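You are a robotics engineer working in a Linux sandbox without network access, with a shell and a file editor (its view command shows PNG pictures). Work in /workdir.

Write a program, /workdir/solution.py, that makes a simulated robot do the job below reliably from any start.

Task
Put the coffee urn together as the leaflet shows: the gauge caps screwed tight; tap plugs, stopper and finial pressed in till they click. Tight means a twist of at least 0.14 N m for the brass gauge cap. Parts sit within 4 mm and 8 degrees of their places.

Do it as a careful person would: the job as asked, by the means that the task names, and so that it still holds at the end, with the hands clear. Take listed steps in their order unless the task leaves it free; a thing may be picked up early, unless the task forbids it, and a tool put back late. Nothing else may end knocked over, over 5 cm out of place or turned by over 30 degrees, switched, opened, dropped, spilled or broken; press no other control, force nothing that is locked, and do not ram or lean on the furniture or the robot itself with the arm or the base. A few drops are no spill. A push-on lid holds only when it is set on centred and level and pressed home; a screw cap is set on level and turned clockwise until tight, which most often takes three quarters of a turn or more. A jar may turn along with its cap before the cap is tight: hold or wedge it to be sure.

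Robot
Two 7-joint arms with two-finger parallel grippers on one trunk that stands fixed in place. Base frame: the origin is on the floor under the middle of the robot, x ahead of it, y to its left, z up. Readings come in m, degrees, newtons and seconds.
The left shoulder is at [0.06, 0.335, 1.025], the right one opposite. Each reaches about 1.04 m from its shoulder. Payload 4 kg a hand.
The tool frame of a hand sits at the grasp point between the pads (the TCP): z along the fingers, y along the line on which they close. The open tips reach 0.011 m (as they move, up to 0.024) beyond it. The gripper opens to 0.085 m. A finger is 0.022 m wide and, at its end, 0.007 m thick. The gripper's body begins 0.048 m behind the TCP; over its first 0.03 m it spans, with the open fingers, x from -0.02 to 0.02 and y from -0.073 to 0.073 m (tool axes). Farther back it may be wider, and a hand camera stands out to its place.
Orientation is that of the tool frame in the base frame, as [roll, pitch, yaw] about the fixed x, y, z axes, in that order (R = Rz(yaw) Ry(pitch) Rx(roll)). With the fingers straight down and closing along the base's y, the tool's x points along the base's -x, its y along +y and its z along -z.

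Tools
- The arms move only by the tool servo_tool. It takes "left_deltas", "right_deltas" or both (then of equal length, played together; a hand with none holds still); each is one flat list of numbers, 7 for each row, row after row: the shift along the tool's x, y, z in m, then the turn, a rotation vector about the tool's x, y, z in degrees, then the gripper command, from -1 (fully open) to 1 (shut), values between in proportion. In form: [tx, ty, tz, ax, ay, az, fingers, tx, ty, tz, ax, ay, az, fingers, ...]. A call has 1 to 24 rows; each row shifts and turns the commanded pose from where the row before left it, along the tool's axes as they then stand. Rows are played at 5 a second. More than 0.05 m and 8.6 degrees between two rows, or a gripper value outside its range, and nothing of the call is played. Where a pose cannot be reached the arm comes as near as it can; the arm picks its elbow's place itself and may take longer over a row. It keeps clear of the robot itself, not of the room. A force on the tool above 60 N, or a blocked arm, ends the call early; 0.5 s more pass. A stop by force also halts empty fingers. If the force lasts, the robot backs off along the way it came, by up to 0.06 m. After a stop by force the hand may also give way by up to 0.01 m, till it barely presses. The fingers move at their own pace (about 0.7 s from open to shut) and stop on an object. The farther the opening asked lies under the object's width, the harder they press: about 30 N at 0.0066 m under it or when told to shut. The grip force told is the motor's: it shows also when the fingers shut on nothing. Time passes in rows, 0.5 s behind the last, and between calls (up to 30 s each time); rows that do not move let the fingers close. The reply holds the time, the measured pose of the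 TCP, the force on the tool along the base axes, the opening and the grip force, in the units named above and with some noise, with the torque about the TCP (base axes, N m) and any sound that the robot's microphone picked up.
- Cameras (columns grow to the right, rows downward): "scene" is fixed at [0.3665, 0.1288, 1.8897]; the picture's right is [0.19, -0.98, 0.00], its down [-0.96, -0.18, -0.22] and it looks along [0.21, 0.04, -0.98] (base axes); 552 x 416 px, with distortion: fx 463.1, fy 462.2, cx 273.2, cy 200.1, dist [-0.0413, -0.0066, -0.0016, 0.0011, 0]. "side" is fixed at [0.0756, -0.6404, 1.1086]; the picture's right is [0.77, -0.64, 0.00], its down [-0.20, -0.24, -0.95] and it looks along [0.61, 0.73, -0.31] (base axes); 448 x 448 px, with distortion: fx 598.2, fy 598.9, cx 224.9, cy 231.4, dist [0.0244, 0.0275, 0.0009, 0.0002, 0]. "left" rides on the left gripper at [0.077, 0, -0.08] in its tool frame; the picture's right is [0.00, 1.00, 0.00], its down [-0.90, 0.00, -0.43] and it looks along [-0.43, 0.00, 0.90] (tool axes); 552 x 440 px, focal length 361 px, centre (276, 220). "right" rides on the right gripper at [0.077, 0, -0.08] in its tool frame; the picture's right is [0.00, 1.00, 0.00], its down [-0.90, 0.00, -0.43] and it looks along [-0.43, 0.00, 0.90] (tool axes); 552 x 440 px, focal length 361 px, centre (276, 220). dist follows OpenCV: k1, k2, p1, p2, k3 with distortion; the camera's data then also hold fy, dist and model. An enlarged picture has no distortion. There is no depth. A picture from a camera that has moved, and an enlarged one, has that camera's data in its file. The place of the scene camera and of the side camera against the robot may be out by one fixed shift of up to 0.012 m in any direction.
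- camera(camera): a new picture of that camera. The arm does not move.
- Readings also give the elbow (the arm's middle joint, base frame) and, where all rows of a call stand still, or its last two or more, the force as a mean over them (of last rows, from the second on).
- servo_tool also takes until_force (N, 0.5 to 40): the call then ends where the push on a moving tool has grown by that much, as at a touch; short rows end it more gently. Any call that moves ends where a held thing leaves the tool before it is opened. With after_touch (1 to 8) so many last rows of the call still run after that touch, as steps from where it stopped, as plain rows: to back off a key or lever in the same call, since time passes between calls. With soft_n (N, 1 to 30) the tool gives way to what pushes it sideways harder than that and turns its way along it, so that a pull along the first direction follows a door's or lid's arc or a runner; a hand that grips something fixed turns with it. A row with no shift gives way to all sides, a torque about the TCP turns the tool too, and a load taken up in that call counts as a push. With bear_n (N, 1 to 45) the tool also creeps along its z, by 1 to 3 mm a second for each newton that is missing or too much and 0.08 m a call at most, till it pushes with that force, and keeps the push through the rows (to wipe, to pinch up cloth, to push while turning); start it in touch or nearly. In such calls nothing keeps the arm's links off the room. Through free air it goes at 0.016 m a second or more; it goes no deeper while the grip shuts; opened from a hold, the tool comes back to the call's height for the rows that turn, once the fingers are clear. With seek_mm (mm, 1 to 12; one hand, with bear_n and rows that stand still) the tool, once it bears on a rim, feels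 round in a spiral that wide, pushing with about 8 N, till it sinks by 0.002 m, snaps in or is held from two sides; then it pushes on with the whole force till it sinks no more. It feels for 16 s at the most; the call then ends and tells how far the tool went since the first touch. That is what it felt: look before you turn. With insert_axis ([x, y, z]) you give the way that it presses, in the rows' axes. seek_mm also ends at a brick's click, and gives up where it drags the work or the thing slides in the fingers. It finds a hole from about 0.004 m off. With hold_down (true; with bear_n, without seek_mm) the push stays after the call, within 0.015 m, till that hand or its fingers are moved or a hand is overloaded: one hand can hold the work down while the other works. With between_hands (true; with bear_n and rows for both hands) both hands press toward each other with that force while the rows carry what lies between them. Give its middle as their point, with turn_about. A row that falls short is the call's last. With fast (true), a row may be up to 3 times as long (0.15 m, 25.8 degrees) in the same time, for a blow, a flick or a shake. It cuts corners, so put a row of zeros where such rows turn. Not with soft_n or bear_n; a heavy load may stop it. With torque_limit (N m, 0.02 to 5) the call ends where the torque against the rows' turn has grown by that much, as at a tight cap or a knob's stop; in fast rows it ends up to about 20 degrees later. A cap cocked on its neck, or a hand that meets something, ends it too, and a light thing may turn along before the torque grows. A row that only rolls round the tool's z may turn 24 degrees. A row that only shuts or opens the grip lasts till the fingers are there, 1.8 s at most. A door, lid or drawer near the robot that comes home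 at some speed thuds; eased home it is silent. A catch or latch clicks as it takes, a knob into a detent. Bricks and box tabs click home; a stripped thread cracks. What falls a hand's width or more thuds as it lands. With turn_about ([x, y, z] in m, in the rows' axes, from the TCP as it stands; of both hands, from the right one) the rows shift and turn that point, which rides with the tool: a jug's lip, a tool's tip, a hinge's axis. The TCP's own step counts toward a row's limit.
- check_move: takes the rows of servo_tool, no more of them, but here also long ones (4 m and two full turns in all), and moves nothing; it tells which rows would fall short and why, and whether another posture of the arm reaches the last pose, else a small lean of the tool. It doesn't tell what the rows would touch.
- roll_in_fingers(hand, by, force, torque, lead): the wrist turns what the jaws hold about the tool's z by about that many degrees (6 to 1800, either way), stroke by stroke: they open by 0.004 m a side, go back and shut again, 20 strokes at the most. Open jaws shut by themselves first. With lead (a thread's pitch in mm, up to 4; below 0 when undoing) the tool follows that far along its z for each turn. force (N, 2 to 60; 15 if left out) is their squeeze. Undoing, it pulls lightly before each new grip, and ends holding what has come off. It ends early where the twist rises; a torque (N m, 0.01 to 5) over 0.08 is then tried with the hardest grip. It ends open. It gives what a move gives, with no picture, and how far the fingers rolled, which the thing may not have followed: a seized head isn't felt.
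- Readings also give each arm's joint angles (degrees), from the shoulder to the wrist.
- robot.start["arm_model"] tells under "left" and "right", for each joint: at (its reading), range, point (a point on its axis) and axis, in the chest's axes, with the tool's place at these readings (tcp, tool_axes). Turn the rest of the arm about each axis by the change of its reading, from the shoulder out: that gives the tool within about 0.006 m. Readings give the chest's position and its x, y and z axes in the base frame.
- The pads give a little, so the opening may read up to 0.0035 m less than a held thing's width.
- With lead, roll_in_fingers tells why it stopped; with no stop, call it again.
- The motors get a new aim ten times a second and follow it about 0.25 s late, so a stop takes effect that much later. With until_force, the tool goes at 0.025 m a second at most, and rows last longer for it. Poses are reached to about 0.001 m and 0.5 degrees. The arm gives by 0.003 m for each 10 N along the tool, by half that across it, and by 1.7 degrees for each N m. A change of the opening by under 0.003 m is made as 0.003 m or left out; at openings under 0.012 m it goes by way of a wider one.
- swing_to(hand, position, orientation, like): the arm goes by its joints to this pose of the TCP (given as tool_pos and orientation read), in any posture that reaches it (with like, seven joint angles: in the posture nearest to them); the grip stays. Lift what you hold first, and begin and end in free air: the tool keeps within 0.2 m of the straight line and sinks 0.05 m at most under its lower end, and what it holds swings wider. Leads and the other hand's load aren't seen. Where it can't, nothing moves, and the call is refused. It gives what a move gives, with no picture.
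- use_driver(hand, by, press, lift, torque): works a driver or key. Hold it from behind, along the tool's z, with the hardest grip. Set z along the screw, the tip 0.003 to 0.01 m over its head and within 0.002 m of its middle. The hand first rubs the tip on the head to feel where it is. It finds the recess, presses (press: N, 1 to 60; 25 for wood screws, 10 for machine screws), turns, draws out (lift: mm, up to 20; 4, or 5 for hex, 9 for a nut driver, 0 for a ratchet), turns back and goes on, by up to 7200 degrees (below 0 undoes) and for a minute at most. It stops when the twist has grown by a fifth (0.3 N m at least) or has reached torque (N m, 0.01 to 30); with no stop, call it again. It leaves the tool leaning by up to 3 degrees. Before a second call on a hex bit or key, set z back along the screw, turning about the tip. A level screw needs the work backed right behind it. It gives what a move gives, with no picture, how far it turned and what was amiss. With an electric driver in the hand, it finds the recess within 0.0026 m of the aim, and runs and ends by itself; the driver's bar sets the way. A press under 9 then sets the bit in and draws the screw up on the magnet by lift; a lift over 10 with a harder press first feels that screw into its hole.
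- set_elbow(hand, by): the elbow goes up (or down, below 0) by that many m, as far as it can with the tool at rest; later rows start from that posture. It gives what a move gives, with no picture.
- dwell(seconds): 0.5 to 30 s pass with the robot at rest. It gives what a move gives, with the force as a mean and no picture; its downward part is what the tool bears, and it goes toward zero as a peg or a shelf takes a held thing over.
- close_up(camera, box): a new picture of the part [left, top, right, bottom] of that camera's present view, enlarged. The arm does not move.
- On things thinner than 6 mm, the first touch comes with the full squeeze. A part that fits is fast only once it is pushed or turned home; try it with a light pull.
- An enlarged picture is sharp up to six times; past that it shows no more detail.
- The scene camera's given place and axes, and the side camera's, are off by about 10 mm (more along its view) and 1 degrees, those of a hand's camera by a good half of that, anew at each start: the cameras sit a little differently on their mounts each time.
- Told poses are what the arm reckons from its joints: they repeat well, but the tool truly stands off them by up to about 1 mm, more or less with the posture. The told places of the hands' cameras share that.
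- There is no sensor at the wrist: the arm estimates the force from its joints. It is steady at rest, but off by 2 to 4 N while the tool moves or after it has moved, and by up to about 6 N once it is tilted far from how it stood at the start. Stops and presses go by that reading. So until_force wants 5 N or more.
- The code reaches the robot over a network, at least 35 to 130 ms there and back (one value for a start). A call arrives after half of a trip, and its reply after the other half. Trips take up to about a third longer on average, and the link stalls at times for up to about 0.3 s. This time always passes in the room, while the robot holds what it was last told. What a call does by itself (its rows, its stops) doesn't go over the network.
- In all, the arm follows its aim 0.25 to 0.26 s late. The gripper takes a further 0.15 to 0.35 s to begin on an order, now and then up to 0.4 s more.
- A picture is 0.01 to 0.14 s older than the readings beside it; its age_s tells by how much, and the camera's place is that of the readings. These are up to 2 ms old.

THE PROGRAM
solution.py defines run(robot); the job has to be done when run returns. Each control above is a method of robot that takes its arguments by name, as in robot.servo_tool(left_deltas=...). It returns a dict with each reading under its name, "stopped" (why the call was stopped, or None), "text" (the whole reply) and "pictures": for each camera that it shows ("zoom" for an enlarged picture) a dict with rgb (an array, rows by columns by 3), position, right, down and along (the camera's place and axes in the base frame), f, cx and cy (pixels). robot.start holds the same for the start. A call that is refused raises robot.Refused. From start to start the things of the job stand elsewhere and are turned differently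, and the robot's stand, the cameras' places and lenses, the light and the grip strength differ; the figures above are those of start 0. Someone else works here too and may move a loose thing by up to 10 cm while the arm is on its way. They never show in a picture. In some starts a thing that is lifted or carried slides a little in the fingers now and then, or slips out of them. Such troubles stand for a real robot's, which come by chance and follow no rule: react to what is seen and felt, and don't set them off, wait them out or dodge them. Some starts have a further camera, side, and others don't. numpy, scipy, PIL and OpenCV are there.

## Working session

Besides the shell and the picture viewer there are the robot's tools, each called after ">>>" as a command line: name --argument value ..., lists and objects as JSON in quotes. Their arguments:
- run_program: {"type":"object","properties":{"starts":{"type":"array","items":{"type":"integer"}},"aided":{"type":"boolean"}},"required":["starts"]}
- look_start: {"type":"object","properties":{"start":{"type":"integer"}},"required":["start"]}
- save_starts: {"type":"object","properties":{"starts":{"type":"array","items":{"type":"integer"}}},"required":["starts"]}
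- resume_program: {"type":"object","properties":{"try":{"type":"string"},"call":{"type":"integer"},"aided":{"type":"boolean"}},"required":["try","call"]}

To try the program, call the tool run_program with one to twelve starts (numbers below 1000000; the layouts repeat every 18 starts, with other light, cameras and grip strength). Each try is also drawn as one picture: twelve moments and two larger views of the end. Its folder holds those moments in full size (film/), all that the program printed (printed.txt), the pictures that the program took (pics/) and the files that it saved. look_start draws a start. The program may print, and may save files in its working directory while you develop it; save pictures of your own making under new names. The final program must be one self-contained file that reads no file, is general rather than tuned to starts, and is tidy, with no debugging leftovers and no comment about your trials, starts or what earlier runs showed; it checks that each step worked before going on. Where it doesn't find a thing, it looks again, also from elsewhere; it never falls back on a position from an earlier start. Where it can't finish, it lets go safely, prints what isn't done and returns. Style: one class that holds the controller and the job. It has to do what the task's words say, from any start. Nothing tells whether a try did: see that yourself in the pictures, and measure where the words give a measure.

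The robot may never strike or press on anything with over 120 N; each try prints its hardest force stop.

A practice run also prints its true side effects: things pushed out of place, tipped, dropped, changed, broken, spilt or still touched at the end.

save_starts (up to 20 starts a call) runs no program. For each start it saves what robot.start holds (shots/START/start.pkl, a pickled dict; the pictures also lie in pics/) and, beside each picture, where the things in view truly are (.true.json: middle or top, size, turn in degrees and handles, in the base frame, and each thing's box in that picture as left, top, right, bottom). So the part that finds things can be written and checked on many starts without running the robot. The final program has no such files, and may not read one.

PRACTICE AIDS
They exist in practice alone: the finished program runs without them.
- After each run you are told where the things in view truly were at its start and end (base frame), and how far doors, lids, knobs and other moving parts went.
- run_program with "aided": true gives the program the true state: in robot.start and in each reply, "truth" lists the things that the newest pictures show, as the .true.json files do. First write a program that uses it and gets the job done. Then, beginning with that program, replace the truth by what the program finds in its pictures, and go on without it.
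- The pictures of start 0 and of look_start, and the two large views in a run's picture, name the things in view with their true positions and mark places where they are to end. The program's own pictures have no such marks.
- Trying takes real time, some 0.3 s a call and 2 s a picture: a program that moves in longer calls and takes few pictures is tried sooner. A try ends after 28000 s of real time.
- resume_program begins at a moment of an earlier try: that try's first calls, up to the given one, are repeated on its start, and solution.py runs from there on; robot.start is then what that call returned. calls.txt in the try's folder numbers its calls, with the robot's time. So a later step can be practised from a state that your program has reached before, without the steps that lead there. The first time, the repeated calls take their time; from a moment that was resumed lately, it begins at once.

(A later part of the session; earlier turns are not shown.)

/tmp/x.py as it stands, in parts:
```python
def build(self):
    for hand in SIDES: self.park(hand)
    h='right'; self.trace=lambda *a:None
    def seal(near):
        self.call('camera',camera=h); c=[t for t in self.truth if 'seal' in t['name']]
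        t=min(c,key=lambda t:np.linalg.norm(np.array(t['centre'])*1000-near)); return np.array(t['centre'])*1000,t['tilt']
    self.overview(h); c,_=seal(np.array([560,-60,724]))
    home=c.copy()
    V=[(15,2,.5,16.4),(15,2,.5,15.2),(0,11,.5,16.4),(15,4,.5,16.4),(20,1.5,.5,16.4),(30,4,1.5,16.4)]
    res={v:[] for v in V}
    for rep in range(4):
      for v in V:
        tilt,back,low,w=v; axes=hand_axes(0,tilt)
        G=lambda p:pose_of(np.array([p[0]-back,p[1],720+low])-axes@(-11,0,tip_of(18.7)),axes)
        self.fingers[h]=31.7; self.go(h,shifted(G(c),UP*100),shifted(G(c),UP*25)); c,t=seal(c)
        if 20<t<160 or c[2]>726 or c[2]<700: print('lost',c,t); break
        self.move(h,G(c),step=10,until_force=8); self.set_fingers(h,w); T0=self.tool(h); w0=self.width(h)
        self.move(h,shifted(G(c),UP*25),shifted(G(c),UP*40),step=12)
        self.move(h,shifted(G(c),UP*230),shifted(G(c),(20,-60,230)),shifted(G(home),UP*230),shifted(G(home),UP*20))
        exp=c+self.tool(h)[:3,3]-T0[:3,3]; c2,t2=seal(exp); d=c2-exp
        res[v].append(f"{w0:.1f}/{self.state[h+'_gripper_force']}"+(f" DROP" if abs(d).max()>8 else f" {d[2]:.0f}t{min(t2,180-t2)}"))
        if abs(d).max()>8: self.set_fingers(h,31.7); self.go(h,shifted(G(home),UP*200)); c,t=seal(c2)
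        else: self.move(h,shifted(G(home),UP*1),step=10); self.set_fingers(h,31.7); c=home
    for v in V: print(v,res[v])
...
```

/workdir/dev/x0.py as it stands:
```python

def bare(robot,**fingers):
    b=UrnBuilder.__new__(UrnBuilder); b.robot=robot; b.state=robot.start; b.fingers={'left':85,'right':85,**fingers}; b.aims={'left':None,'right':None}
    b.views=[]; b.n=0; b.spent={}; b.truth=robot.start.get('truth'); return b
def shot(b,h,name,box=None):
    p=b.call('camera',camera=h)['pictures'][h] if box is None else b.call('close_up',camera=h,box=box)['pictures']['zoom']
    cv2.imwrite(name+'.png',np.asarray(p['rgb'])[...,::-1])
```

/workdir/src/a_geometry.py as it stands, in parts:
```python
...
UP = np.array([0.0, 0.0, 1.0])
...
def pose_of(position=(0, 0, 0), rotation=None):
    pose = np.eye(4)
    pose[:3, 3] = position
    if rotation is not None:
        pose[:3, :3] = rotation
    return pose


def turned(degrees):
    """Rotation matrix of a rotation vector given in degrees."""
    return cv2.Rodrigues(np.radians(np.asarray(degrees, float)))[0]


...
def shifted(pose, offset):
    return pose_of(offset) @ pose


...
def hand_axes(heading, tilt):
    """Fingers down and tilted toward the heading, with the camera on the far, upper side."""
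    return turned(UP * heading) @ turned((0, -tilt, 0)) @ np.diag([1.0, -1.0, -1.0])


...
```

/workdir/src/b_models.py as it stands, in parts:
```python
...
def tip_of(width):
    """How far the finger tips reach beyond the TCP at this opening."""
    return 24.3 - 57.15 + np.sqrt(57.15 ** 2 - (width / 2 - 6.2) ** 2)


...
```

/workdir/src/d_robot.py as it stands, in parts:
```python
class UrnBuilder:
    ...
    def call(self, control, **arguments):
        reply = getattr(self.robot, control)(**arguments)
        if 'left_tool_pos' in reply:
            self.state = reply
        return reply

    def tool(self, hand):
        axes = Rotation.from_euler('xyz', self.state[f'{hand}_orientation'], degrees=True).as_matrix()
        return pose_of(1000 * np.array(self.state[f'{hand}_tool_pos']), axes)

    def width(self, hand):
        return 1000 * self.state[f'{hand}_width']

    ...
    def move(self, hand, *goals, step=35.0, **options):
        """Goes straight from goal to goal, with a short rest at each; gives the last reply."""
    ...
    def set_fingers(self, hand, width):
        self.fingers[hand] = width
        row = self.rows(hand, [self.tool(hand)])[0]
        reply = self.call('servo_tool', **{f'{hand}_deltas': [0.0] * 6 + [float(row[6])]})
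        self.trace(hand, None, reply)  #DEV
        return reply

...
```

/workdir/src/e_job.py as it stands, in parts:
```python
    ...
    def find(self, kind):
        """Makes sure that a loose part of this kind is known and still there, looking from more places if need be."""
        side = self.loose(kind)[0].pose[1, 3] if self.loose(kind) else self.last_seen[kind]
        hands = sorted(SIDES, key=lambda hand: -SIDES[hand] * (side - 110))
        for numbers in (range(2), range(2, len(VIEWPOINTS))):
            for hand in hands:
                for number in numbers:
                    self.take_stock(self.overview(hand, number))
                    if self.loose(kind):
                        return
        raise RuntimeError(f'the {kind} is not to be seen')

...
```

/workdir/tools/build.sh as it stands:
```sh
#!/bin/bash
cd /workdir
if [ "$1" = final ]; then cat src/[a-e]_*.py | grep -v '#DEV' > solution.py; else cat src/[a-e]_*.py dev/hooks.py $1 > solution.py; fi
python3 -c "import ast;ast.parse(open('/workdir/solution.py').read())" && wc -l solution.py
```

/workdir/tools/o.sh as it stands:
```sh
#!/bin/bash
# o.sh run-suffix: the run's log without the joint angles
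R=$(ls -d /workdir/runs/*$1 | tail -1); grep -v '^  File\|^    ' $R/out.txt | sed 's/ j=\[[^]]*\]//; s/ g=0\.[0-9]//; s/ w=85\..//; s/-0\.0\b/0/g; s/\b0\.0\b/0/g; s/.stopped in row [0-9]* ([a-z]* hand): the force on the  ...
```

>>> run_program --starts '[8,12]' --aided true

```text
start 8: the program ran to its end; ended at 158 s after 99 calls; force stops 0; side effects: none; picture: runs/036_start8/film.png
truly, at the start (base frame, m): inner coffee pot middle [0.823, 0.293, 0.78], turned -86.0 degrees; brass filter basket middle [0.755, 0.476, 0.75], turned -88.0 degrees; water spreader middle [0.562, 0.452, 0.733], turned -114.0 degrees; domed urn lid middle [0.835, -0.16, 0.765], turned -78.0 degrees; urn drip tray middle [0.546, 0.305, 0.73], turned -85.0 degrees; black drip grid middle [0.693, 0.281, 0.734], turned -101.0 degrees; gauge glass middle [0.626, -0.119, 0.777], turned -87.0 degrees; orange gauge seal middle [0.51, -0.063, 0.724], turned -103.0 degrees; gauge glass middle [0.629, -0.166, 0.777], turned -87.0 degrees; orange gauge seal middle [0.596, -0.05, 0.724], turned -78.0 degrees; brass finial middle [0.726, -0.046, 0.738], turned -88.0 degrees; brass gauge cap middle [0.673, -0.045, 0.734], turned -116.0 degrees; blue tap plug middle [0.631, -0.216, 0.748], turned -87.0 degrees; brass gauge cap middle [0.534, -0.138, 0.734], turned -62.0 degrees; red tap plug middle [0.635, -0.272, 0.748], turned -87.0 degrees; black filler stopper middle [0.519, -0.238, 0.734], turned -110.0 degrees
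truly, at the end (base frame, m): inner coffee pot middle [0.823, 0.293, 0.78], turned -86.0 degrees; brass filter basket middle [0.755, 0.476, 0.75], turned -88.0 degrees; water spreader middle [0.562, 0.452, 0.733], turned -114.0 degrees; domed urn lid middle [0.835, -0.16, 0.765], turned -78.0 degrees; urn drip tray middle [0.546, 0.305, 0.73], turned -85.0 degrees; black drip grid middle [0.693, 0.281, 0.734], turned -101.0 degrees; gauge glass middle [0.626, -0.119, 0.777], turned -87.0 degrees; orange gauge seal middle [0.51, -0.063, 0.724], turned -103.0 degrees; gauge glass middle [0.629, -0.166, 0.777], turned -87.0 degrees; orange gauge seal middle [0.596, -0.037, 0.729], turned 0.0 degrees; brass finial middle [0.726, -0.046, 0.738], turned -88.0 degrees; brass gauge cap middle [0.673, -0.045, 0.734], turned -116.0 degrees; blue tap plug middle [0.631, -0.216, 0.748], turned -87.0 degrees; brass gauge cap middle [0.534, -0.138, 0.734], turned -62.0 degrees; red tap plug middle [0.635, -0.272, 0.748], turned -87.0 degrees; black filler stopper middle [0.519, -0.238, 0.734], turned -110.0 degrees
lost [596. -37. 729.] 90
lost [596. -37. 729.] 90
lost [596. -37. 729.] 90
(15, 2, 0.5, 16.4) ['15.1/2.2 0t0', '17.2/0.6 -1t2']
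(15, 2, 0.5, 15.2) ['15.6/1.3 -0t1', '15.6/1.7 1t0']
(0, 11, 0.5, 16.4) ['17.2/0.0 DROP', '17.2/0.1 DROP']
(15, 4, 0.5, 16.4) ['16.8/0.0 DROP']
(20, 1.5, 0.5, 16.4) ['16.8/0.0 DROP']
(30, 4, 1.5, 16.4) ['16.8/1.1 1t0']
spent {'servo_tool': (69, 51), 'swing_to': (2, 4), 'check_move': (1, 0), 'camera': (27, 11)} 66 cpu 1

start 12: the program ran to its end; ended at 383 s after 240 calls; force stops 0; side effects: none; picture: runs/036_start12/film.png
truly, at the start (base frame, m): inner coffee pot middle [0.775, 0.284, 0.78], turned -91.0 degrees; brass filter basket middle [0.77, 0.466, 0.75], turned -93.0 degrees; water spreader middle [0.615, 0.43, 0.733], turned -79.0 degrees; domed urn lid middle [0.794, -0.211, 0.765], turned -80.0 degrees; urn drip tray middle [0.553, 0.291, 0.73], turned -90.0 degrees; black drip grid middle [0.64, 0.283, 0.734], turned -88.0 degrees; gauge glass middle [0.647, -0.065, 0.777], turned -89.0 degrees; orange gauge seal middle [0.531, -0.036, 0.724], turned -80.0 degrees; gauge glass middle [0.648, -0.112, 0.777], turned -89.0 degrees; orange gauge seal middle [0.561, -0.089, 0.724], turned -88.0 degrees; brass finial middle [0.732, -0.036, 0.738], turned -79.0 degrees; brass gauge cap middle [0.581, -0.136, 0.734], turned -104.0 degrees; blue tap plug middle [0.649, -0.162, 0.748], turned -89.0 degrees; brass gauge cap middle [0.586, -0.196, 0.734], turned -111.0 degrees; red tap plug middle [0.651, -0.218, 0.748], turned -89.0 degrees; black filler stopper middle [0.54, -0.319, 0.734], turned -127.0 degrees
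truly, at the end (base frame, m): inner coffee pot middle [0.775, 0.284, 0.78], turned -91.0 degrees; brass filter basket middle [0.77, 0.466, 0.75], turned -93.0 degrees; water spreader middle [0.615, 0.43, 0.733], turned -79.0 degrees; domed urn lid middle [0.794, -0.211, 0.765], turned -80.0 degrees; urn drip tray middle [0.553, 0.291, 0.73], turned -90.0 degrees; black drip grid middle [0.64, 0.283, 0.734], turned -88.0 degrees; gauge glass middle [0.647, -0.065, 0.777], turned -89.0 degrees; orange gauge seal middle [0.561, -0.089, 0.724], turned -26.0 degrees; gauge glass middle [0.648, -0.112, 0.777], turned -89.0 degrees; orange gauge seal middle [0.521, -0.025, 0.724], turned 122.0 degrees; brass finial middle [0.732, -0.036, 0.738], turned -79.0 degrees; brass gauge cap middle [0.585, -0.134, 0.734], turned -106.0 degrees; blue tap plug middle [0.649, -0.162, 0.748], turned -89.0 degrees; brass gauge cap middle [0.586, -0.196, 0.734], turned -111.0 degrees; red tap plug middle [0.651, -0.218, 0.748], turned -89.0 degrees; black filler stopper middle [0.54, -0.319, 0.734], turned -127.0 degrees
(15, 2, 0.5, 16.4) ['16.4/1.5 0t0', '16.8/1.0 -1t1', '16.4/0.0 DROP', '17.2/0.9 -3t0']
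(15, 2, 0.5, 15.2) ['16.0/1.6 0t0', '15.6/1.9 0t1', '15.2/0.1 DROP', '16.0/0.0 DROP']
(0, 11, 0.5, 16.4) ['17.2/1.6 1t0', '16.8/0.1 DROP', '17.2/0.1 DROP', '16.0/0.0 DROP']
(15, 4, 0.5, 16.4) ['16.8/0.0 DROP', '17.2/0.0 DROP', '16.4/0.0 DROP', '17.5/0.0 DROP']
(20, 1.5, 0.5, 16.4) ['16.4/0.0 DROP', '17.2/0.0 DROP', '16.4/0.1 DROP', '17.2/0.1 DROP']
(30, 4, 1.5, 16.4) ['16.4/1.2 0t0', '16.4/0.0 DROP', '16.8/0.0 DROP', '14.8/2.9 0t0']
spent {'servo_tool': (171, 128), 'swing_to': (2, 4), 'check_move': (1, 0), 'camera': (66, 29)} 162 cpu 1
```

```bash
cd /workdir; ls runs/036_start12/pics | grep -v json | head -30 | tr '\n' ' '; python3 - <<'E'
import cv2,glob,numpy as np
fs=[f for f in sorted(glob.glob('/workdir/runs/036_start12/pics/*right.png'))]
print(len(fs))
ims=[]
for f in fs[2:26]:
    im=cv2.imread(f)[150:440,130:420]; cv2.putText(im,f.split('/')[-1][:3],(2,14),0,.5,(0,255,255),1); ims.append(im)
cv2.imwrite('/workdir/v/a.png',np.vstack([np.hstack(ims[i:i+6]) for i in range(0,24,6)]))
E
```

```text
000_left.png 000_right.png 000_scene.png 000_side.png 009_right.png 010_right.png 013_right.png 019_right.png 024_right.png 031_right.png 035_right.png 042_right.png 046_right.png 053_right.png 056_right.png 059_right.png 065_right.png 068_right.png 071_right.png 077_right.png 081_right.png 088_right.png 092_right.png 099_right.png 103_right.png 109_right.png 113_right.png 115_right.png 121_right.png 124_right.png 67
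```

View /workdir/v/a.png

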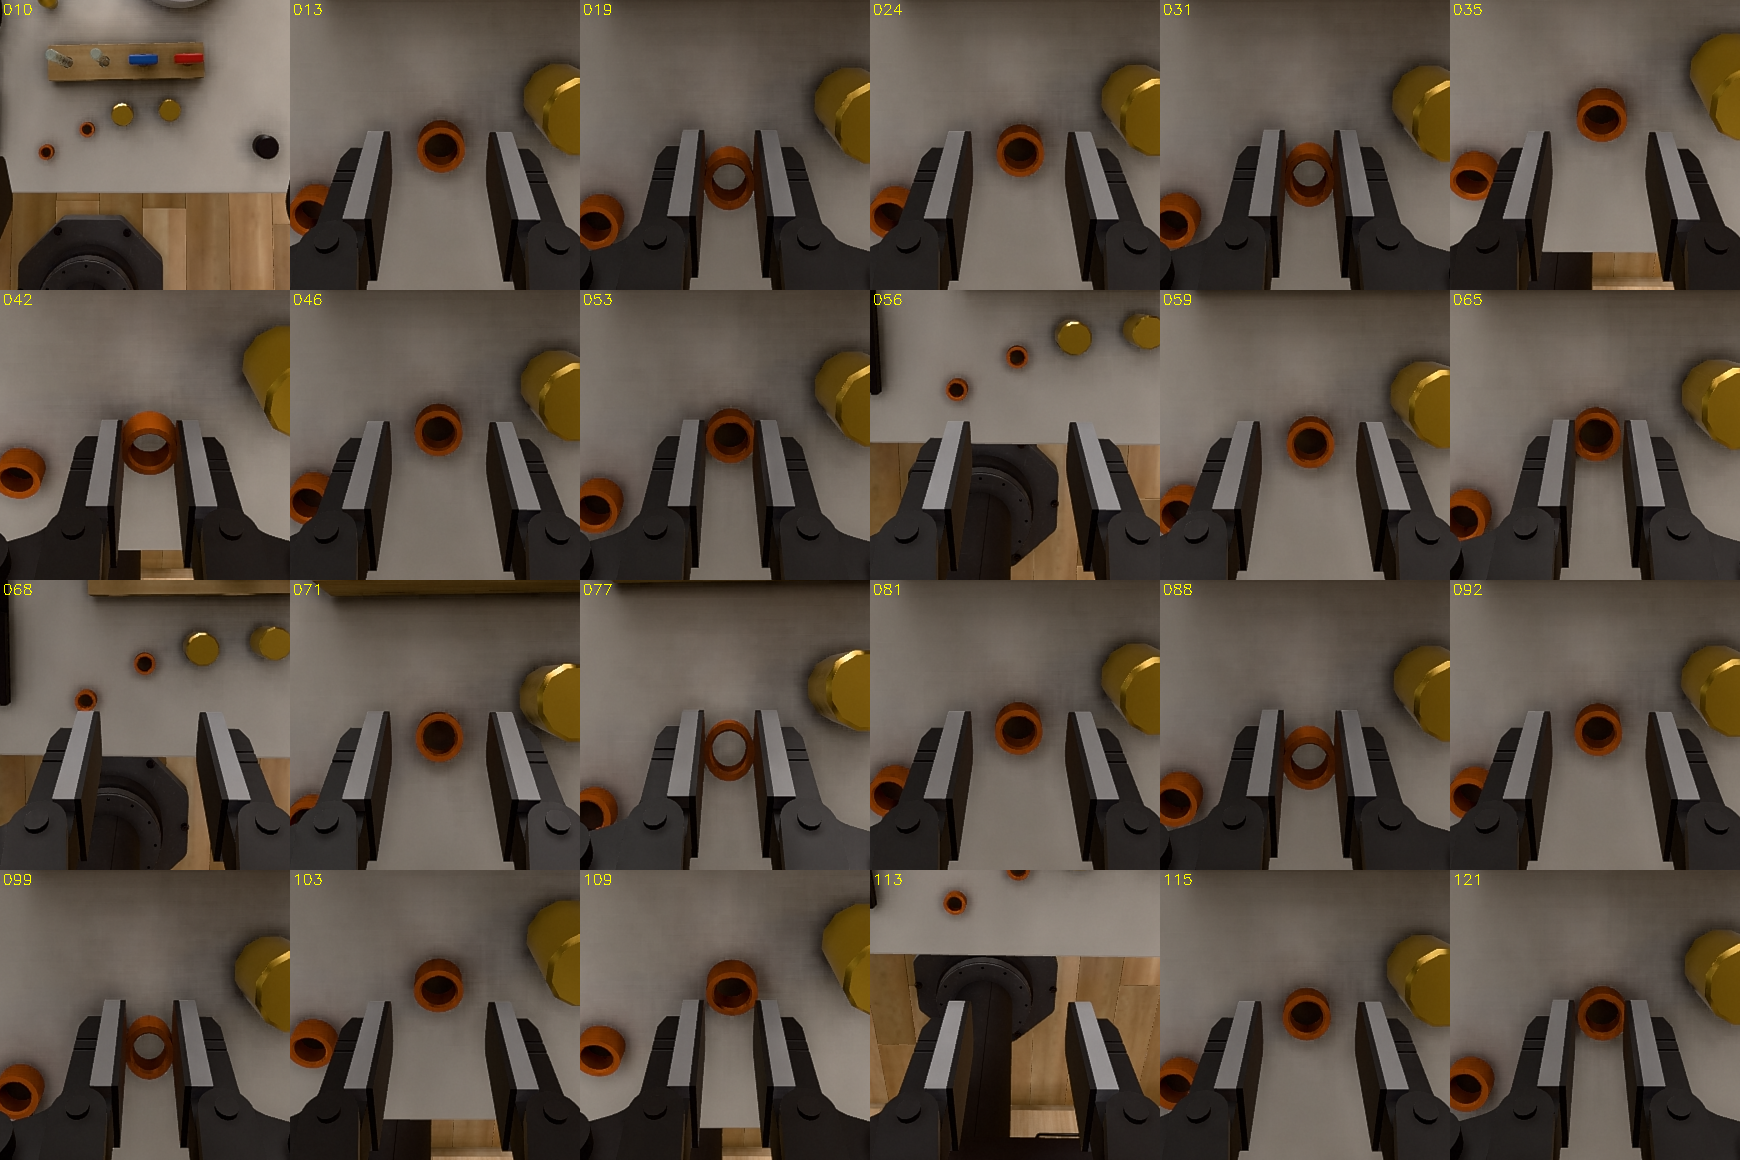

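```bash
cd /workdir; sed -n '44,66p' runs/036_start12/calls.txt | cut -c1-260
```

```text
44 80.0 s servo_tool
45 80.1 s camera
46 82.3 s servo_tool
47 82.4 s camera
48 84.1 s servo_tool
49 85.3 s servo_tool
50 87.3 s servo_tool
51 92.1 s servo_tool
52 92.2 s camera
53 93.3 s servo_tool
54 95.3 s servo_tool
55 95.4 s camera
56 97.6 s servo_tool
57 97.7 s camera
58 99.4 s servo_tool
59 100.6 s servo_tool
60 102.6 s servo_tool
61 107.4 s servo_tool
62 107.5 s camera
63 108.7 s servo_tool
64 109.8 s servo_tool
65 112.3 s servo_tool
66 112.3 s camera
```

```bash
cd /workdir; python3 - <<'E'
s=open('/tmp/x.py').read()
s=s.replace("self.move(h,G(c),step=10,until_force=8); self.set_fingers(h,w); T0=self.tool(h); w0=self.width(h)",
"r=self.move(h,G(c),step=10,until_force=8); z1=self.tool(h)[2,3]-G(c)[2,3]; f1=r[h+'_wrist_force'][2]; self.set_fingers(h,w); T0=self.tool(h); w0=self.width(h); g0=self.state[h+'_gripper_force']; f2=self.state[h+'_wrist_force'][2]; self.call('camera',camera=h); self.call('dwell',seconds=1); g1=self.state[h+'_gripper_force']; w1=self.width(h)")
s=s.replace("""f"{w0:.1f}/{self.state[h+'_gripper_force']}\"""","""f"{'S' if r['stopped'] else ''}z{z1:.1f},{T0[2,3]-G(c)[2,3]:.1f} F{f1:.0f},{f2:.0f} w{w0:.1f},{w1:.1f} g{g0},{g1},{self.state[h+'_gripper_force']}\"""")
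s=s.replace("range(4)","range(2)")
open('/tmp/x.py','w').write(s)
E
tools/build.sh /tmp/x.py
```

```text
1338 solution.py
```

>>> run_program --starts '[12]' --aided true

```text
start 12: the program ran to its end; ended at 111 s after 69 calls; force stops 0; side effects: urn seal0 on the floor; picture: runs/037_start12/film.png
truly, at the start (base frame, m): inner coffee pot middle [0.775, 0.284, 0.78], turned -91.0 degrees; brass filter basket middle [0.77, 0.466, 0.75], turned -93.0 degrees; water spreader middle [0.615, 0.43, 0.733], turned -79.0 degrees; domed urn lid middle [0.794, -0.211, 0.765], turned -80.0 degrees; urn drip tray middle [0.553, 0.291, 0.73], turned -90.0 degrees; black drip grid middle [0.64, 0.283, 0.734], turned -88.0 degrees; gauge glass middle [0.647, -0.065, 0.777], turned -89.0 degrees; orange gauge seal middle [0.531, -0.036, 0.724], turned -80.0 degrees; gauge glass middle [0.648, -0.112, 0.777], turned -89.0 degrees; orange gauge seal middle [0.561, -0.089, 0.724], turned -88.0 degrees; brass finial middle [0.732, -0.036, 0.738], turned -79.0 degrees; brass gauge cap middle [0.581, -0.136, 0.734], turned -104.0 degrees; blue tap plug middle [0.649, -0.162, 0.748], turned -89.0 degrees; brass gauge cap middle [0.586, -0.196, 0.734], turned -111.0 degrees; red tap plug middle [0.651, -0.218, 0.748], turned -89.0 degrees; black filler stopper middle [0.54, -0.319, 0.734], turned -127.0 degrees
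truly, at the end (base frame, m): inner coffee pot middle [0.775, 0.284, 0.78], turned -91.0 degrees; brass filter basket middle [0.77, 0.466, 0.75], turned -93.0 degrees; water spreader middle [0.615, 0.43, 0.733], turned -79.0 degrees; domed urn lid middle [0.794, -0.211, 0.765], turned -80.0 degrees; urn drip tray middle [0.553, 0.291, 0.73], turned -90.0 degrees; black drip grid middle [0.64, 0.283, 0.734], turned -88.0 degrees; gauge glass middle [0.647, -0.065, 0.777], turned -89.0 degrees; orange gauge seal middle [0.192, -0.746, 0.009], turned -139.0 degrees; gauge glass middle [0.648, -0.112, 0.777], turned -89.0 degrees; orange gauge seal middle [0.504, -0.258, 0.729], turned -92.0 degrees; brass finial middle [0.732, -0.036, 0.738], turned -79.0 degrees; brass gauge cap middle [0.581, -0.136, 0.734], turned -104.0 degrees; blue tap plug middle [0.649, -0.162, 0.748], turned -89.0 degrees; brass gauge cap middle [0.586, -0.196, 0.734], turned -111.0 degrees; red tap plug middle [0.651, -0.218, 0.748], turned -89.0 degrees; black filler stopper middle [0.54, -0.319, 0.734], turned -127.0 degrees
lost [ 504. -258.  729.] 90
lost [ 504. -258.  729.] 90
(15, 2, 0.5, 16.4) ['z0.2,0.5 F3,3 w16.4,16.4 g1.6,1.0,1.8 1t0']
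(15, 2, 0.5, 15.2) ['z0.2,0.4 F4,5 w16.0,16.0 g2.1,1.7,2.0 1t1']
(0, 11, 0.5, 16.4) ['z0.6,0.6 F4,4 w15.2,15.2 g2.6,1.7,2.5 1t0']
(15, 4, 0.5, 16.4) ['z0.3,0.7 F4,4 w16.4,16.4 g1.2,0.8,0.0 DROP']
(20, 1.5, 0.5, 16.4) ['z0.3,0.2 F2,2 w16.4,16.4 g1.5,0.9,0.0 DROP']
(30, 4, 1.5, 16.4) []
spent {'servo_tool': (40, 37), 'swing_to': (2, 5), 'check_move': (1, 0), 'camera': (21, 10), 'dwell': (5, 4)} 56 cpu 1
```

```bash
cd /workdir; python3 - <<'E'
s=open('/tmp/x.py').read()
import re
s=re.sub(r"V=\[.*\]\n","V=[(20,2,1,14),(30,2,1,14),(20,2,1,12),(30,2,1,12),(20,2,1,9)]\n",s)
s=s.replace("range(2)","range(4)").replace("; self.call('camera',camera=h); self.call('dwell',seconds=1)","")
s=s.replace("""f"{'S' if r['stopped'] else ''}z{z1:.1f},{T0[2,3]-G(c)[2,3]:.1f} F{f1:.0f},{f2:.0f} w{w0:.1f},{w1:.1f} g{g0},{g1},{self.state[h+'_gripper_force']}\"""","""f"w{w0:.1f} g{g0},{self.state[h+'_gripper_force']}\"""")
s=s.replace("self.move(h,shifted(G(c),UP*230),shifted(G(c),(20,-60,230)),shifted(G(home),UP*230),shifted(G(home),UP*20))","self.move(h,shifted(G(c),UP*130),shifted(G(c),(20,-60,130)),shifted(G(home),UP*130),shifted(G(home),UP*20),shifted(G(home),UP*130),shifted(G(home),UP*20))")
open('/tmp/x.py','w').write(s)
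E
tools/build.sh /tmp/x.py
```

```text
1338 solution.py
```

>>> run_program --starts '[8,12]' --aided true

```text
start 8: the program ran to its end; ended at 336 s after 208 calls; force stops 0; side effects: none; picture: runs/038_start8/film.png
truly, at the start (base frame, m): inner coffee pot middle [0.823, 0.293, 0.78], turned -86.0 degrees; brass filter basket middle [0.755, 0.476, 0.75], turned -88.0 degrees; water spreader middle [0.562, 0.452, 0.733], turned -114.0 degrees; domed urn lid middle [0.835, -0.16, 0.765], turned -78.0 degrees; urn drip tray middle [0.546, 0.305, 0.73], turned -85.0 degrees; black drip grid middle [0.693, 0.281, 0.734], turned -101.0 degrees; gauge glass middle [0.626, -0.119, 0.777], turned -87.0 degrees; orange gauge seal middle [0.51, -0.063, 0.724], turned -103.0 degrees; gauge glass middle [0.629, -0.166, 0.777], turned -87.0 degrees; orange gauge seal middle [0.596, -0.05, 0.724], turned -78.0 degrees; brass finial middle [0.726, -0.046, 0.738], turned -88.0 degrees; brass gauge cap middle [0.673, -0.045, 0.734], turned -116.0 degrees; blue tap plug middle [0.631, -0.216, 0.748], turned -87.0 degrees; brass gauge cap middle [0.534, -0.138, 0.734], turned -62.0 degrees; red tap plug middle [0.635, -0.272, 0.748], turned -87.0 degrees; black filler stopper middle [0.519, -0.238, 0.734], turned -110.0 degrees
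truly, at the end (base frame, m): inner coffee pot middle [0.823, 0.293, 0.78], turned -86.0 degrees; brass filter basket middle [0.755, 0.476, 0.75], turned -88.0 degrees; water spreader middle [0.562, 0.452, 0.733], turned -114.0 degrees; domed urn lid middle [0.835, -0.16, 0.765], turned -78.0 degrees; urn drip tray middle [0.546, 0.305, 0.73], turned -85.0 degrees; black drip grid middle [0.693, 0.281, 0.734], turned -101.0 degrees; gauge glass middle [0.626, -0.119, 0.777], turned -87.0 degrees; orange gauge seal middle [0.51, -0.063, 0.724], turned -103.0 degrees; gauge glass middle [0.629, -0.166, 0.777], turned -87.0 degrees; orange gauge seal middle [0.595, -0.05, 0.724], turned -75.0 degrees; brass finial middle [0.726, -0.046, 0.738], turned -88.0 degrees; brass gauge cap middle [0.673, -0.045, 0.734], turned -116.0 degrees; blue tap plug middle [0.631, -0.216, 0.748], turned -87.0 degrees; brass gauge cap middle [0.534, -0.138, 0.734], turned -62.0 degrees; red tap plug middle [0.635, -0.272, 0.748], turned -87.0 degrees; black filler stopper middle [0.519, -0.238, 0.734], turned -110.0 degrees
(20, 2, 1, 14) ['w14.8 g2.9,2.7 1t0', 'w13.3 g4.9,4.9 1t0', 'w14.8 g2.6,2.7 0t0', 'w14.8 g1.3,2.2 0t0']
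(30, 2, 1, 14) ['w13.6 g4.1,4.3 1t2', 'w14.8 g1.9,2.8 1t0', 'w14.5 g2.3,2.4 0t0', 'w14.5 g2.7,2.7 0t1']
(20, 2, 1, 12) ['w13.6 g4.4,4.4 0t0', 'w13.3 g4.7,4.6 1t0', 'w15.1 g4.6,4.3 1t1', 'w13.3 g5.0,4.5 1t0']
(30, 2, 1, 12) ['w13.6 g4.2,3.9 1t0', 'w13.3 g4.3,4.7 0t0', 'w13.3 g4.2,4.5 0t1', 'w13.3 g4.7,4.2 0t1']
(20, 2, 1, 9) ['w11.6 g8.3,9.2 1t0', 'w11.2 g9.1,9.8 0t0', 'w11.2 g9.5,9.4 1t0', 'w11.2 g10.0,9.7 -0t0']
spent {'servo_tool': (163, 167), 'swing_to': (2, 4), 'check_move': (1, 0), 'camera': (42, 21)} 192 cpu 1

start 12: the program ran to its end; ended at 348 s after 208 calls; force stops 0; side effects: none; picture: runs/038_start12/film.png
truly, at the start (base frame, m): inner coffee pot middle [0.775, 0.284, 0.78], turned -91.0 degrees; brass filter basket middle [0.77, 0.466, 0.75], turned -93.0 degrees; water spreader middle [0.615, 0.43, 0.733], turned -79.0 degrees; domed urn lid middle [0.794, -0.211, 0.765], turned -80.0 degrees; urn drip tray middle [0.553, 0.291, 0.73], turned -90.0 degrees; black drip grid middle [0.64, 0.283, 0.734], turned -88.0 degrees; gauge glass middle [0.647, -0.065, 0.777], turned -89.0 degrees; orange gauge seal middle [0.531, -0.036, 0.724], turned -80.0 degrees; gauge glass middle [0.648, -0.112, 0.777], turned -89.0 degrees; orange gauge seal middle [0.561, -0.089, 0.724], turned -88.0 degrees; brass finial middle [0.732, -0.036, 0.738], turned -79.0 degrees; brass gauge cap middle [0.581, -0.136, 0.734], turned -104.0 degrees; blue tap plug middle [0.649, -0.162, 0.748], turned -89.0 degrees; brass gauge cap middle [0.586, -0.196, 0.734], turned -111.0 degrees; red tap plug middle [0.651, -0.218, 0.748], turned -89.0 degrees; black filler stopper middle [0.54, -0.319, 0.734], turned -127.0 degrees
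truly, at the end (base frame, m): inner coffee pot middle [0.775, 0.284, 0.78], turned -91.0 degrees; brass filter basket middle [0.77, 0.466, 0.75], turned -93.0 degrees; water spreader middle [0.615, 0.43, 0.733], turned -79.0 degrees; domed urn lid middle [0.794, -0.211, 0.765], turned -80.0 degrees; urn drip tray middle [0.553, 0.291, 0.73], turned -90.0 degrees; black drip grid middle [0.64, 0.283, 0.734], turned -88.0 degrees; gauge glass middle [0.647, -0.065, 0.777], turned -89.0 degrees; orange gauge seal middle [0.531, -0.036, 0.724], turned -80.0 degrees; gauge glass middle [0.648, -0.112, 0.777], turned -89.0 degrees; orange gauge seal middle [0.561, -0.088, 0.724], turned -75.0 degrees; brass finial middle [0.732, -0.036, 0.738], turned -79.0 degrees; brass gauge cap middle [0.581, -0.136, 0.734], turned -104.0 degrees; blue tap plug middle [0.649, -0.162, 0.748], turned -89.0 degrees; brass gauge cap middle [0.586, -0.196, 0.734], turned -111.0 degrees; red tap plug middle [0.651, -0.218, 0.748], turned -89.0 degrees; black filler stopper middle [0.54, -0.319, 0.734], turned -127.0 degrees
(20, 2, 1, 14) ['w14.8 g3.0,2.7 1t1', 'w14.8 g2.5,1.9 0t0', 'w14.8 g2.4,2.4 0t0', 'w14.8 g2.3,2.0 1t0']
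(30, 2, 1, 14) ['w14.8 g2.1,2.6 0t0', 'w14.4 g2.8,2.7 0t0', 'w14.4 g2.7,2.9 1t0', 'w14.4 g3.1,2.7 0t1']
(20, 2, 1, 12) ['w14.4 g6.9,4.1 1t0', 'w13.7 g6.7,4.7 1t1', 'w12.0 g6.6,6.6 1t1', 'w13.7 g3.9,3.7 1t0']
(30, 2, 1, 12) ['w13.3 g4.7,4.4 1t1', 'w13.3 g4.4,3.8 0t1', 'w13.3 g4.9,4.5 1t1', 'w13.7 g3.8,3.8 1t1']
(20, 2, 1, 9) ['w11.2 g9.3,10.3 0t0', 'w11.2 g9.8,9.6 1t0', 'w11.2 g10.2,9.6 1t0', 'w11.6 g8.8,8.9 1t0']
spent {'servo_tool': (163, 177), 'swing_to': (2, 4), 'check_move': (1, 0), 'camera': (42, 21)} 202 cpu 1
```

```bash
cd /workdir; W=120 tools/o.sh 035_start12 | grep -B3 -m1 'pick seal'; sed -n '211,216p' runs/035_start12/calls.txt; cat > dev/x1.py <<'E'
def run(robot):
    b=bare(robot,right=31.7); h='right'; b.trace=lambda *a:None
    axes=hand_axes(40,25); fw=turned(UP*40)@(1,0,0)
    G=lambda x,y,z:pose_of(np.array([x,y,z+1])-2*fw-axes@(-11,0,tip_of(18.7)),axes)
    def seal(near):
        b.call('camera',camera=h); t=min([t for t in b.truth if 'seal' in t['name']],key=lambda t:np.linalg.norm(np.array(t['centre'])*1000-near)); return np.array(t['centre'])*1000,min(t['tilt'],180-t['tilt'])
    c=np.array([531.,-36,724]); home=c.copy(); g=np.array([623,149.7,919])
    b.move(h,G(531,-36,1000),G(531,-36,760))
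    side=turned(UP*40)@(0,1,0)
    for dx,dy in ((0,0),(1.2,0),(0,1.2),(-1.2,0),(0,-1.2)):
      for w,relax in ((13.5,0),(12,0),(12,16.5)):
        b.move(h,G(*c[:2],745)); c,t=seal(c)
        if t>20 or abs(c[2]-724)>2: print('lost',c,t); return
        b.move(h,G(*c[:2],720),step=10,until_force=8); b.set_fingers(h,w); b.move(h,G(*c[:2],745),step=12)
        p=g+dx*fw+dy*side
        b.move(h,G(*c[:2],960),G(*p[:2],960),G(*p[:2],934)); b.move(h,G(*p[:2],932)); s0,t0=seal(g); w0=b.width(h)
        if relax:
            b.move(h,G(*p[:2],927.5),step=4); b.set_fingers(h,relax)
        r=b.move(h,G(*p[:2],913.5),step=8,until_force=8); s1,t1=seal(g); w1=b.width(h); z=b.tool(h)[2,3]-G(*p[:2],915)[2,3]
        b.aims[h]=None; b.set_fingers(h,26); s2,t2=seal(g)
        print(f"{w}/{relax} d{dx},{dy} at{(s0-g)[:2].round(1)} w{w0:.1f}>{w1:.1f} z{z:.1f} F{r[h+'_wrist_force'][2]:.0f}{'S' if r['stopped'] else ''} on {(s1-g)[2]:.0f}t{t1} end {(s2-g).round(0)}t{t2}")
        if np.abs(s2-g).max()>14: return
        b.move(h,G(*g[:2],max(s2[2]-4.5,915.5)),step=5); b.set_fingers(h,15.5); b.move(h,G(*g[:2],931),step=5); b.set_fingers(h,12); b.move(h,G(*g[:2],960),G(*home[:2],960),G(*home[:2],740),G(*home[:2],721)); b.set_fingers(h,31.7); c=home
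E
cat dev/x0.py dev/x1.py >/tmp/x.py; tools/build.sh /tmp/x.py
```

```text
#209 t=314 r [523.6 11.2 999.4] e[-0.1 -0.1 -0.4][0.1 -0.1 0] F[1.6 -2.0 3.6] w=19.6  p71
   seated glass [0.3 0.9 -1.0] 0.53 0.34 | true-est [-1.6 0.2 0.4] tilt 0 at [-94.0 -40.0 155.0] z [103.0 208.0] yaw -90
#212 t=317 r [570.7 -167.7 1108.6] e[0.8 -0.4 0.3][0 0.1 0.3] F[1.3 0.5 3.7]  p72
   pick seal right 9.34 31.70 30.00 150.00
211 314.8 s check_move
212 317.0 s servo_tool
213 317.1 s camera
214 319.4 s check_move
215 322.2 s servo_tool
216 322.3 s camera
1342 solution.py
```

>>> resume_program --try "035_start12" --call 212 --aided true

```text
start 12: the program ran to its end; ended at 702 s after 281 calls; force stops 0; side effects: none; picture: runs/039_start12/film.png
truly, at the start (base frame, m): inner coffee pot middle [0.775, 0.284, 0.78], turned -91.0 degrees; brass filter basket middle [0.77, 0.466, 0.75], turned -93.0 degrees; water spreader middle [0.615, 0.43, 0.733], turned -79.0 degrees; domed urn lid middle [0.794, -0.211, 0.765], turned -80.0 degrees; urn drip tray middle [0.553, 0.291, 0.73], turned -90.0 degrees; black drip grid middle [0.64, 0.283, 0.734], turned -88.0 degrees; gauge glass middle [0.647, -0.065, 0.777], turned -89.0 degrees; orange gauge seal middle [0.531, -0.036, 0.724], turned -80.0 degrees; gauge glass middle [0.648, -0.112, 0.777], turned -89.0 degrees; orange gauge seal middle [0.561, -0.089, 0.724], turned -88.0 degrees; brass finial middle [0.732, -0.036, 0.738], turned -79.0 degrees; brass gauge cap middle [0.581, -0.136, 0.734], turned -104.0 degrees; blue tap plug middle [0.649, -0.162, 0.748], turned -89.0 degrees; brass gauge cap middle [0.586, -0.196, 0.734], turned -111.0 degrees; red tap plug middle [0.651, -0.218, 0.748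], turned -89.0 degrees; black filler stopper middle [0.54, -0.319, 0.734], turned -127.0 degrees
truly, at the end (base frame, m): inner coffee pot middle [0.775, 0.284, 0.78], turned -91.0 degrees; brass filter basket middle [0.77, 0.466, 0.75], turned -93.0 degrees; water spreader middle [0.615, 0.43, 0.733], turned -79.0 degrees; domed urn lid middle [0.794, -0.211, 0.765], turned -80.0 degrees; urn drip tray middle [0.565, 0.11, 0.734], turned -90.0 degrees; black drip grid middle [0.565, 0.109, 0.742], turned -90.0 degrees; gauge glass middle [0.623, 0.07, 0.875], turned -90.0 degrees; orange gauge seal middle [0.593, 0.179, 0.748], turned -92.0 degrees; gauge glass middle [0.623, 0.149, 0.875], turned -60.0 degrees; orange gauge seal middle [0.531, -0.036, 0.724], turned -96.0 degrees; brass finial middle [0.732, -0.036, 0.738], turned -79.0 degrees; brass gauge cap middle [0.581, -0.136, 0.734], turned -104.0 degrees; blue tap plug middle [0.567, 0.15, 0.831], turned -89.0 degrees; brass gauge cap middle [0.586, -0.196, 0.734], turned -111.0 degrees; red tap plug middle [0.567, 0.07, 0.831], turned -90.0 degrees; black filler stopper middle [0.54, -0.319, 0.734], turned -127.0 degrees
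13.5/0 d0,0 at[-1.   1.3] w13.3>18.5 z-1.7 F3 on 4t1 end [0. 0. 0.]t0
12/0 d0,0 at[-1.   0.3] w13.3>17.5 z-0.9 F5 on 6t1 end [0. 0. 0.]t0
12/16.5 d0,0 at[0.  1.3] w13.3>17.9 z-1.4 F4 on 1t0 end [0. 0. 0.]t0
13.5/0 d1.2,0 at[1.  2.3] w14.4>17.5 z3.2 F9 on 11t7 end [1. 0. 7.]t18
12/0 d1.2,0 at[1.  2.3] w13.3>17.2 z5.1 F11 on 11t19 end [2. 2. 8.]t42
12/16.5 d1.2,0 at[1.  1.3] w13.3>17.9 z2.0 F3S on 9t14 end [1. 0. 7.]t15
13.5/0 d0,1.2 at[-2.   1.3] w14.4>17.5 z-0.9 F4 on 6t1 end [0. 0. 0.]t0
12/0 d0,1.2 at[-2.   1.3] w13.3>13.3 z9.8 F1S on 14t1 end [-4.  1.  8.]t50
12/16.5 d0,1.2 at[-4.   3.3] w12.0>17.2 z2.3 F8 on 5t78 end [-7.  7.  5.]t89
13.5/0 d-1.2,0 at[-5.   5.3] w14.4>14.4 z13.8 F5S on 4t79 end [-5.  5.  5.]t77
12/0 d-1.2,0 at[-2.  -0.7] w13.7>17.9 z3.7 F9 on 10t13 end [-2. -1.  9.]t27
12/16.5 d-1.2,0 at[-2.   0.3] w13.3>16.8 z-1.4 F5 on 11t2 end [ 0. -1.  0.]t0
13.5/0 d0,-1.2 at[ 0.  -0.7] w14.4>17.5 z-2.0 F4 on 4t1 end [ 0. -1.  0.]t0
12/0 d0,-1.2 at[-1.  -0.7] w13.3>17.9 z8.2 F2S on 11t1 end [1. 0. 0.]t0
12/16.5 d0,-1.2 at[ 0.  -0.7] w13.3>17.9 z0.2 F6 on 0t0 end [ 1. -1.  0.]t0
```

```bash
cd /workdir; python3 - <<'E'
import re,glob,numpy as np,collections
R=collections.defaultdict(list)
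for f in glob.glob('runs/03[35]*/out.txt'):
    L=open(f).read().split('\n'); kind=None
    for i,l in enumerate(L):
        w=l.split()
        if w[:1]==['pick']: kind=w[1]; first=True
        if w[:1]==['height'] and first:
            first=False
            j=i
            while not L[j].startswith('   pic'): j-=1
            prev=[x for x in L[:j] if x.startswith('#')][-1]
            es=[np.array(re.search(r'e\[([^]]*)\]',x).group(1).split(),float) for x in [prev]+L[j:i] if x.startswith('#') and 'e[' in x]
            R[kind].append([np.hypot(*es[0][:2]),np.hypot(*es[1][:2]),np.hypot(*es[2][:2]),es[1][2]])
for k,v in R.items(): v=np.array(v); print(k,len(v),v.mean(0).round(2),v.max(0).round(1))
E
W=150 tools/o.sh 035_start10 | awk '/pick seal/{c=22} c>0{print; c--}' | sed -n '9,22p'
```

```text
tray 9 [ 0.59  0.57  0.63 -0.08] [1.1 1.1 1.8 0.5]
grid 8 [ 0.55  0.74  0.39 -0.42] [1.2 1.1 0.9 0.4]
blue 7 [0.49 0.49 0.66 0.19] [0.9 0.9 1.1 0.8]
red 7 [0.87 0.57 0.48 0.31] [1.2 0.8 0.8 0.9]
glass 14 [0.6  0.58 0.54 0.26] [0.9 1.3 0.9 0.8]
seal 13 [0.73 0.6  0.53 0.39] [1.3 0.9 1.1 1.2]
cap 12 [0.46 0.51 0.49 0.4 ] [1.5 1.  1.1 2.6]
stopper 6 [0.63 0.63 0.49 0.42] [1.1 1.4 1.3 1.9]
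pot 5 [0.46 0.41 0.45 0.16] [0.8 0.5 0.9 0.7]
basket 5 [ 0.55  0.47  0.47 -0.1 ] [0.7 0.9 0.6 0.5]
spreader 5 [0.78 0.62 0.25 0.34] [1.5 1.  0.7 0.9]
lid 5 [0.75 0.6  0.71 0.46] [1.  1.2 1.  1. ]
finial 4 [0.4  0.55 0.51 0.15] [0.9 0.6 0.8 0.6]
   place 8.21 45.00
#241 t=338 r [617.8 144.8 976.8] e[1.3 0.2 -1.5][-0.1 0.1 -0.2] F[0.5 -0.1 0.9] w=17.3 g=1.5  p87
   grip 0.65 | true-est [1.2 -0.6 -0.2] tilt 0
   base urn [0.1 0.1 0.1] 0.26 0.70
#243 t=340 r [617.3 144.3 961.1] e[0.7 -0.5 -0.3][-0.1 0.2 0] F[0.7 -0.4 2.0] w=17.3 g=1.3  p88
   grip 0.69 | true-est [0.7 -0.1 -0.5] tilt 0
   base urn [0.2 -0.3 0.2] 0.31 0.72
#245 t=341 r [616.3 144.8 959.8] e[-0.6 0.3 0.2][-0.1 -0.3 -0.1] F[0.7 -1.2 1.3] w=17.3 g=1.1 
#246 t=343 r [616.8 144.4 949.7] e[-0.1 -0.1 2.1][0.1 0 -0.1] F[0.8 -0.2 3.1] w=17.5 g=2.8 
#247 t=344 r [617.0 144.5 938.5] e[0.1 0 -2.6][0.1 0 -0.2] F[-0.3 0.2 1.4] w=18.0 g=10.9 
   height -4.09 | true-est [0.9 0.6 13.1] tilt 8
#248 t=346 r [616.9 144.5 938.4] e[-0.1 0 -0.1][0.1 -0.1 0] F[-0.6 -0.5 3.9] w=18.0 g=19.6 
#249 t=347 r [616.6 144.6 936.2]  F[0.2 0 1.8] w=25.6 
#250 t=349 r [617.0 143.9 978.2] e[0.4 -0.7 0][0 0 0] F[-0.2 -1.3 0.1] w=25.6  p89
```

```bash
cd /workdir; cat > dev/x1.py <<'E'
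def run(robot):
    b=bare(robot,right=31.7); h='right'; b.trace=lambda *a:None
    axes=hand_axes(40,17); fw=turned(UP*40)@(1,0,0)
    G=lambda x,y,z,back=3:pose_of(np.array([x,y,z+1])-back*fw-axes@(-11,0,tip_of(18.7)),axes)
    def seal(near):
        b.call('camera',camera=h); t=min([t for t in b.truth if 'seal' in t['name']],key=lambda t:np.linalg.norm(np.array(t['centre'])*1000-near)); return np.array(t['centre'])*1000,min(t['tilt'],180-t['tilt'])
    c=np.array([531.,-36,724]); home=c.copy(); g=np.array([623,149.7,919]); g0=g+(0.7,-1,0)
    b.move(h,G(531,-36,1000),G(531,-36,760))
    side=turned(UP*40)@(0,1,0)
    for r_ in (1.5,2.3,3):
     for a in (0,90,180,270,45,225):
        dx,dy=r_*np.cos(np.radians(a)),r_*np.sin(np.radians(a))
        b.move(h,G(*c[:2],745)); c,t=seal(c)
        if t>20 or abs(c[2]-724)>2: print('lost',c,t); return
        b.move(h,G(*c[:2],720),step=10,until_force=8); b.set_fingers(h,12.5); b.move(h,G(*c[:2],745),step=12)
        p=g0+dx*fw+dy*side
        b.move(h,G(*c[:2],960),G(*p[:2],960),G(*p[:2],934)); b.move(h,G(*p[:2],932)); s0,t0=seal(g); w0=b.width(h)
        r=b.move(h,G(*p[:2],916),step=8,until_force=6); s1,t1=seal(g); w1=b.width(h); z=b.tool(h)[2,3]-G(*p[:2],915)[2,3]
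        msg=f"r{r_} a{a} at{((s0-g)@fw).round(1)},{((s0-g)@side).round(1)} w{w1:.1f} z{z:.1f}{'S' if r['stopped'] else ''} on {(s1-g)[2]:.0f}t{t1}"
        if w1<15.5:
            b.move(h,G(*p[:2],934),step=8); s,t=seal(g); msg+=f' BACK {(s-g).round(0)}t{t}'
        else:
            b.aims[h]=None; b.set_fingers(h,26); s2,t2=seal(g); msg+=f" end {(s2-g).round(0)}t{t2}"
            if np.abs(s2-g).max()>14: print(msg); return
            if s2[2]-g[2]>2:
                b.move(h,G(*g0[:2],948,10),step=10); b.set_fingers(h,13.5); r=b.move(h,G(*g0[:2],921,10),step=8,until_force=7); s2,t2=seal(g)
                msg+=f" TAMP z{b.tool(h)[2,3]-G(*g0[:2],921,10)[2,3]:.1f} {(s2-g).round(0)}t{t2}"; b.aims[h]=None; b.move(h,G(*g0[:2],940,10),step=10); b.set_fingers(h,26); s2,t2=seal(g);  msg+=f" {(s2-g).round(0)}t{t2}"
                if np.abs(s2-g).max()>14: print(msg); return
            b.move(h,G(*g0[:2],max(s2[2]-4.5,915.5)),step=5); b.set_fingers(h,15.5); b.move(h,G(*g0[:2],931),step=5); b.set_fingers(h,12)
        print(msg)
        b.move(h,G(*g[:2],960),G(*home[:2],960),G(*home[:2],740),G(*home[:2],722)); b.set_fingers(h,31.7); c=home
E
cat dev/x0.py dev/x1.py >/tmp/x.py; tools/build.sh /tmp/x.py
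```

```text
1350 solution.py
```

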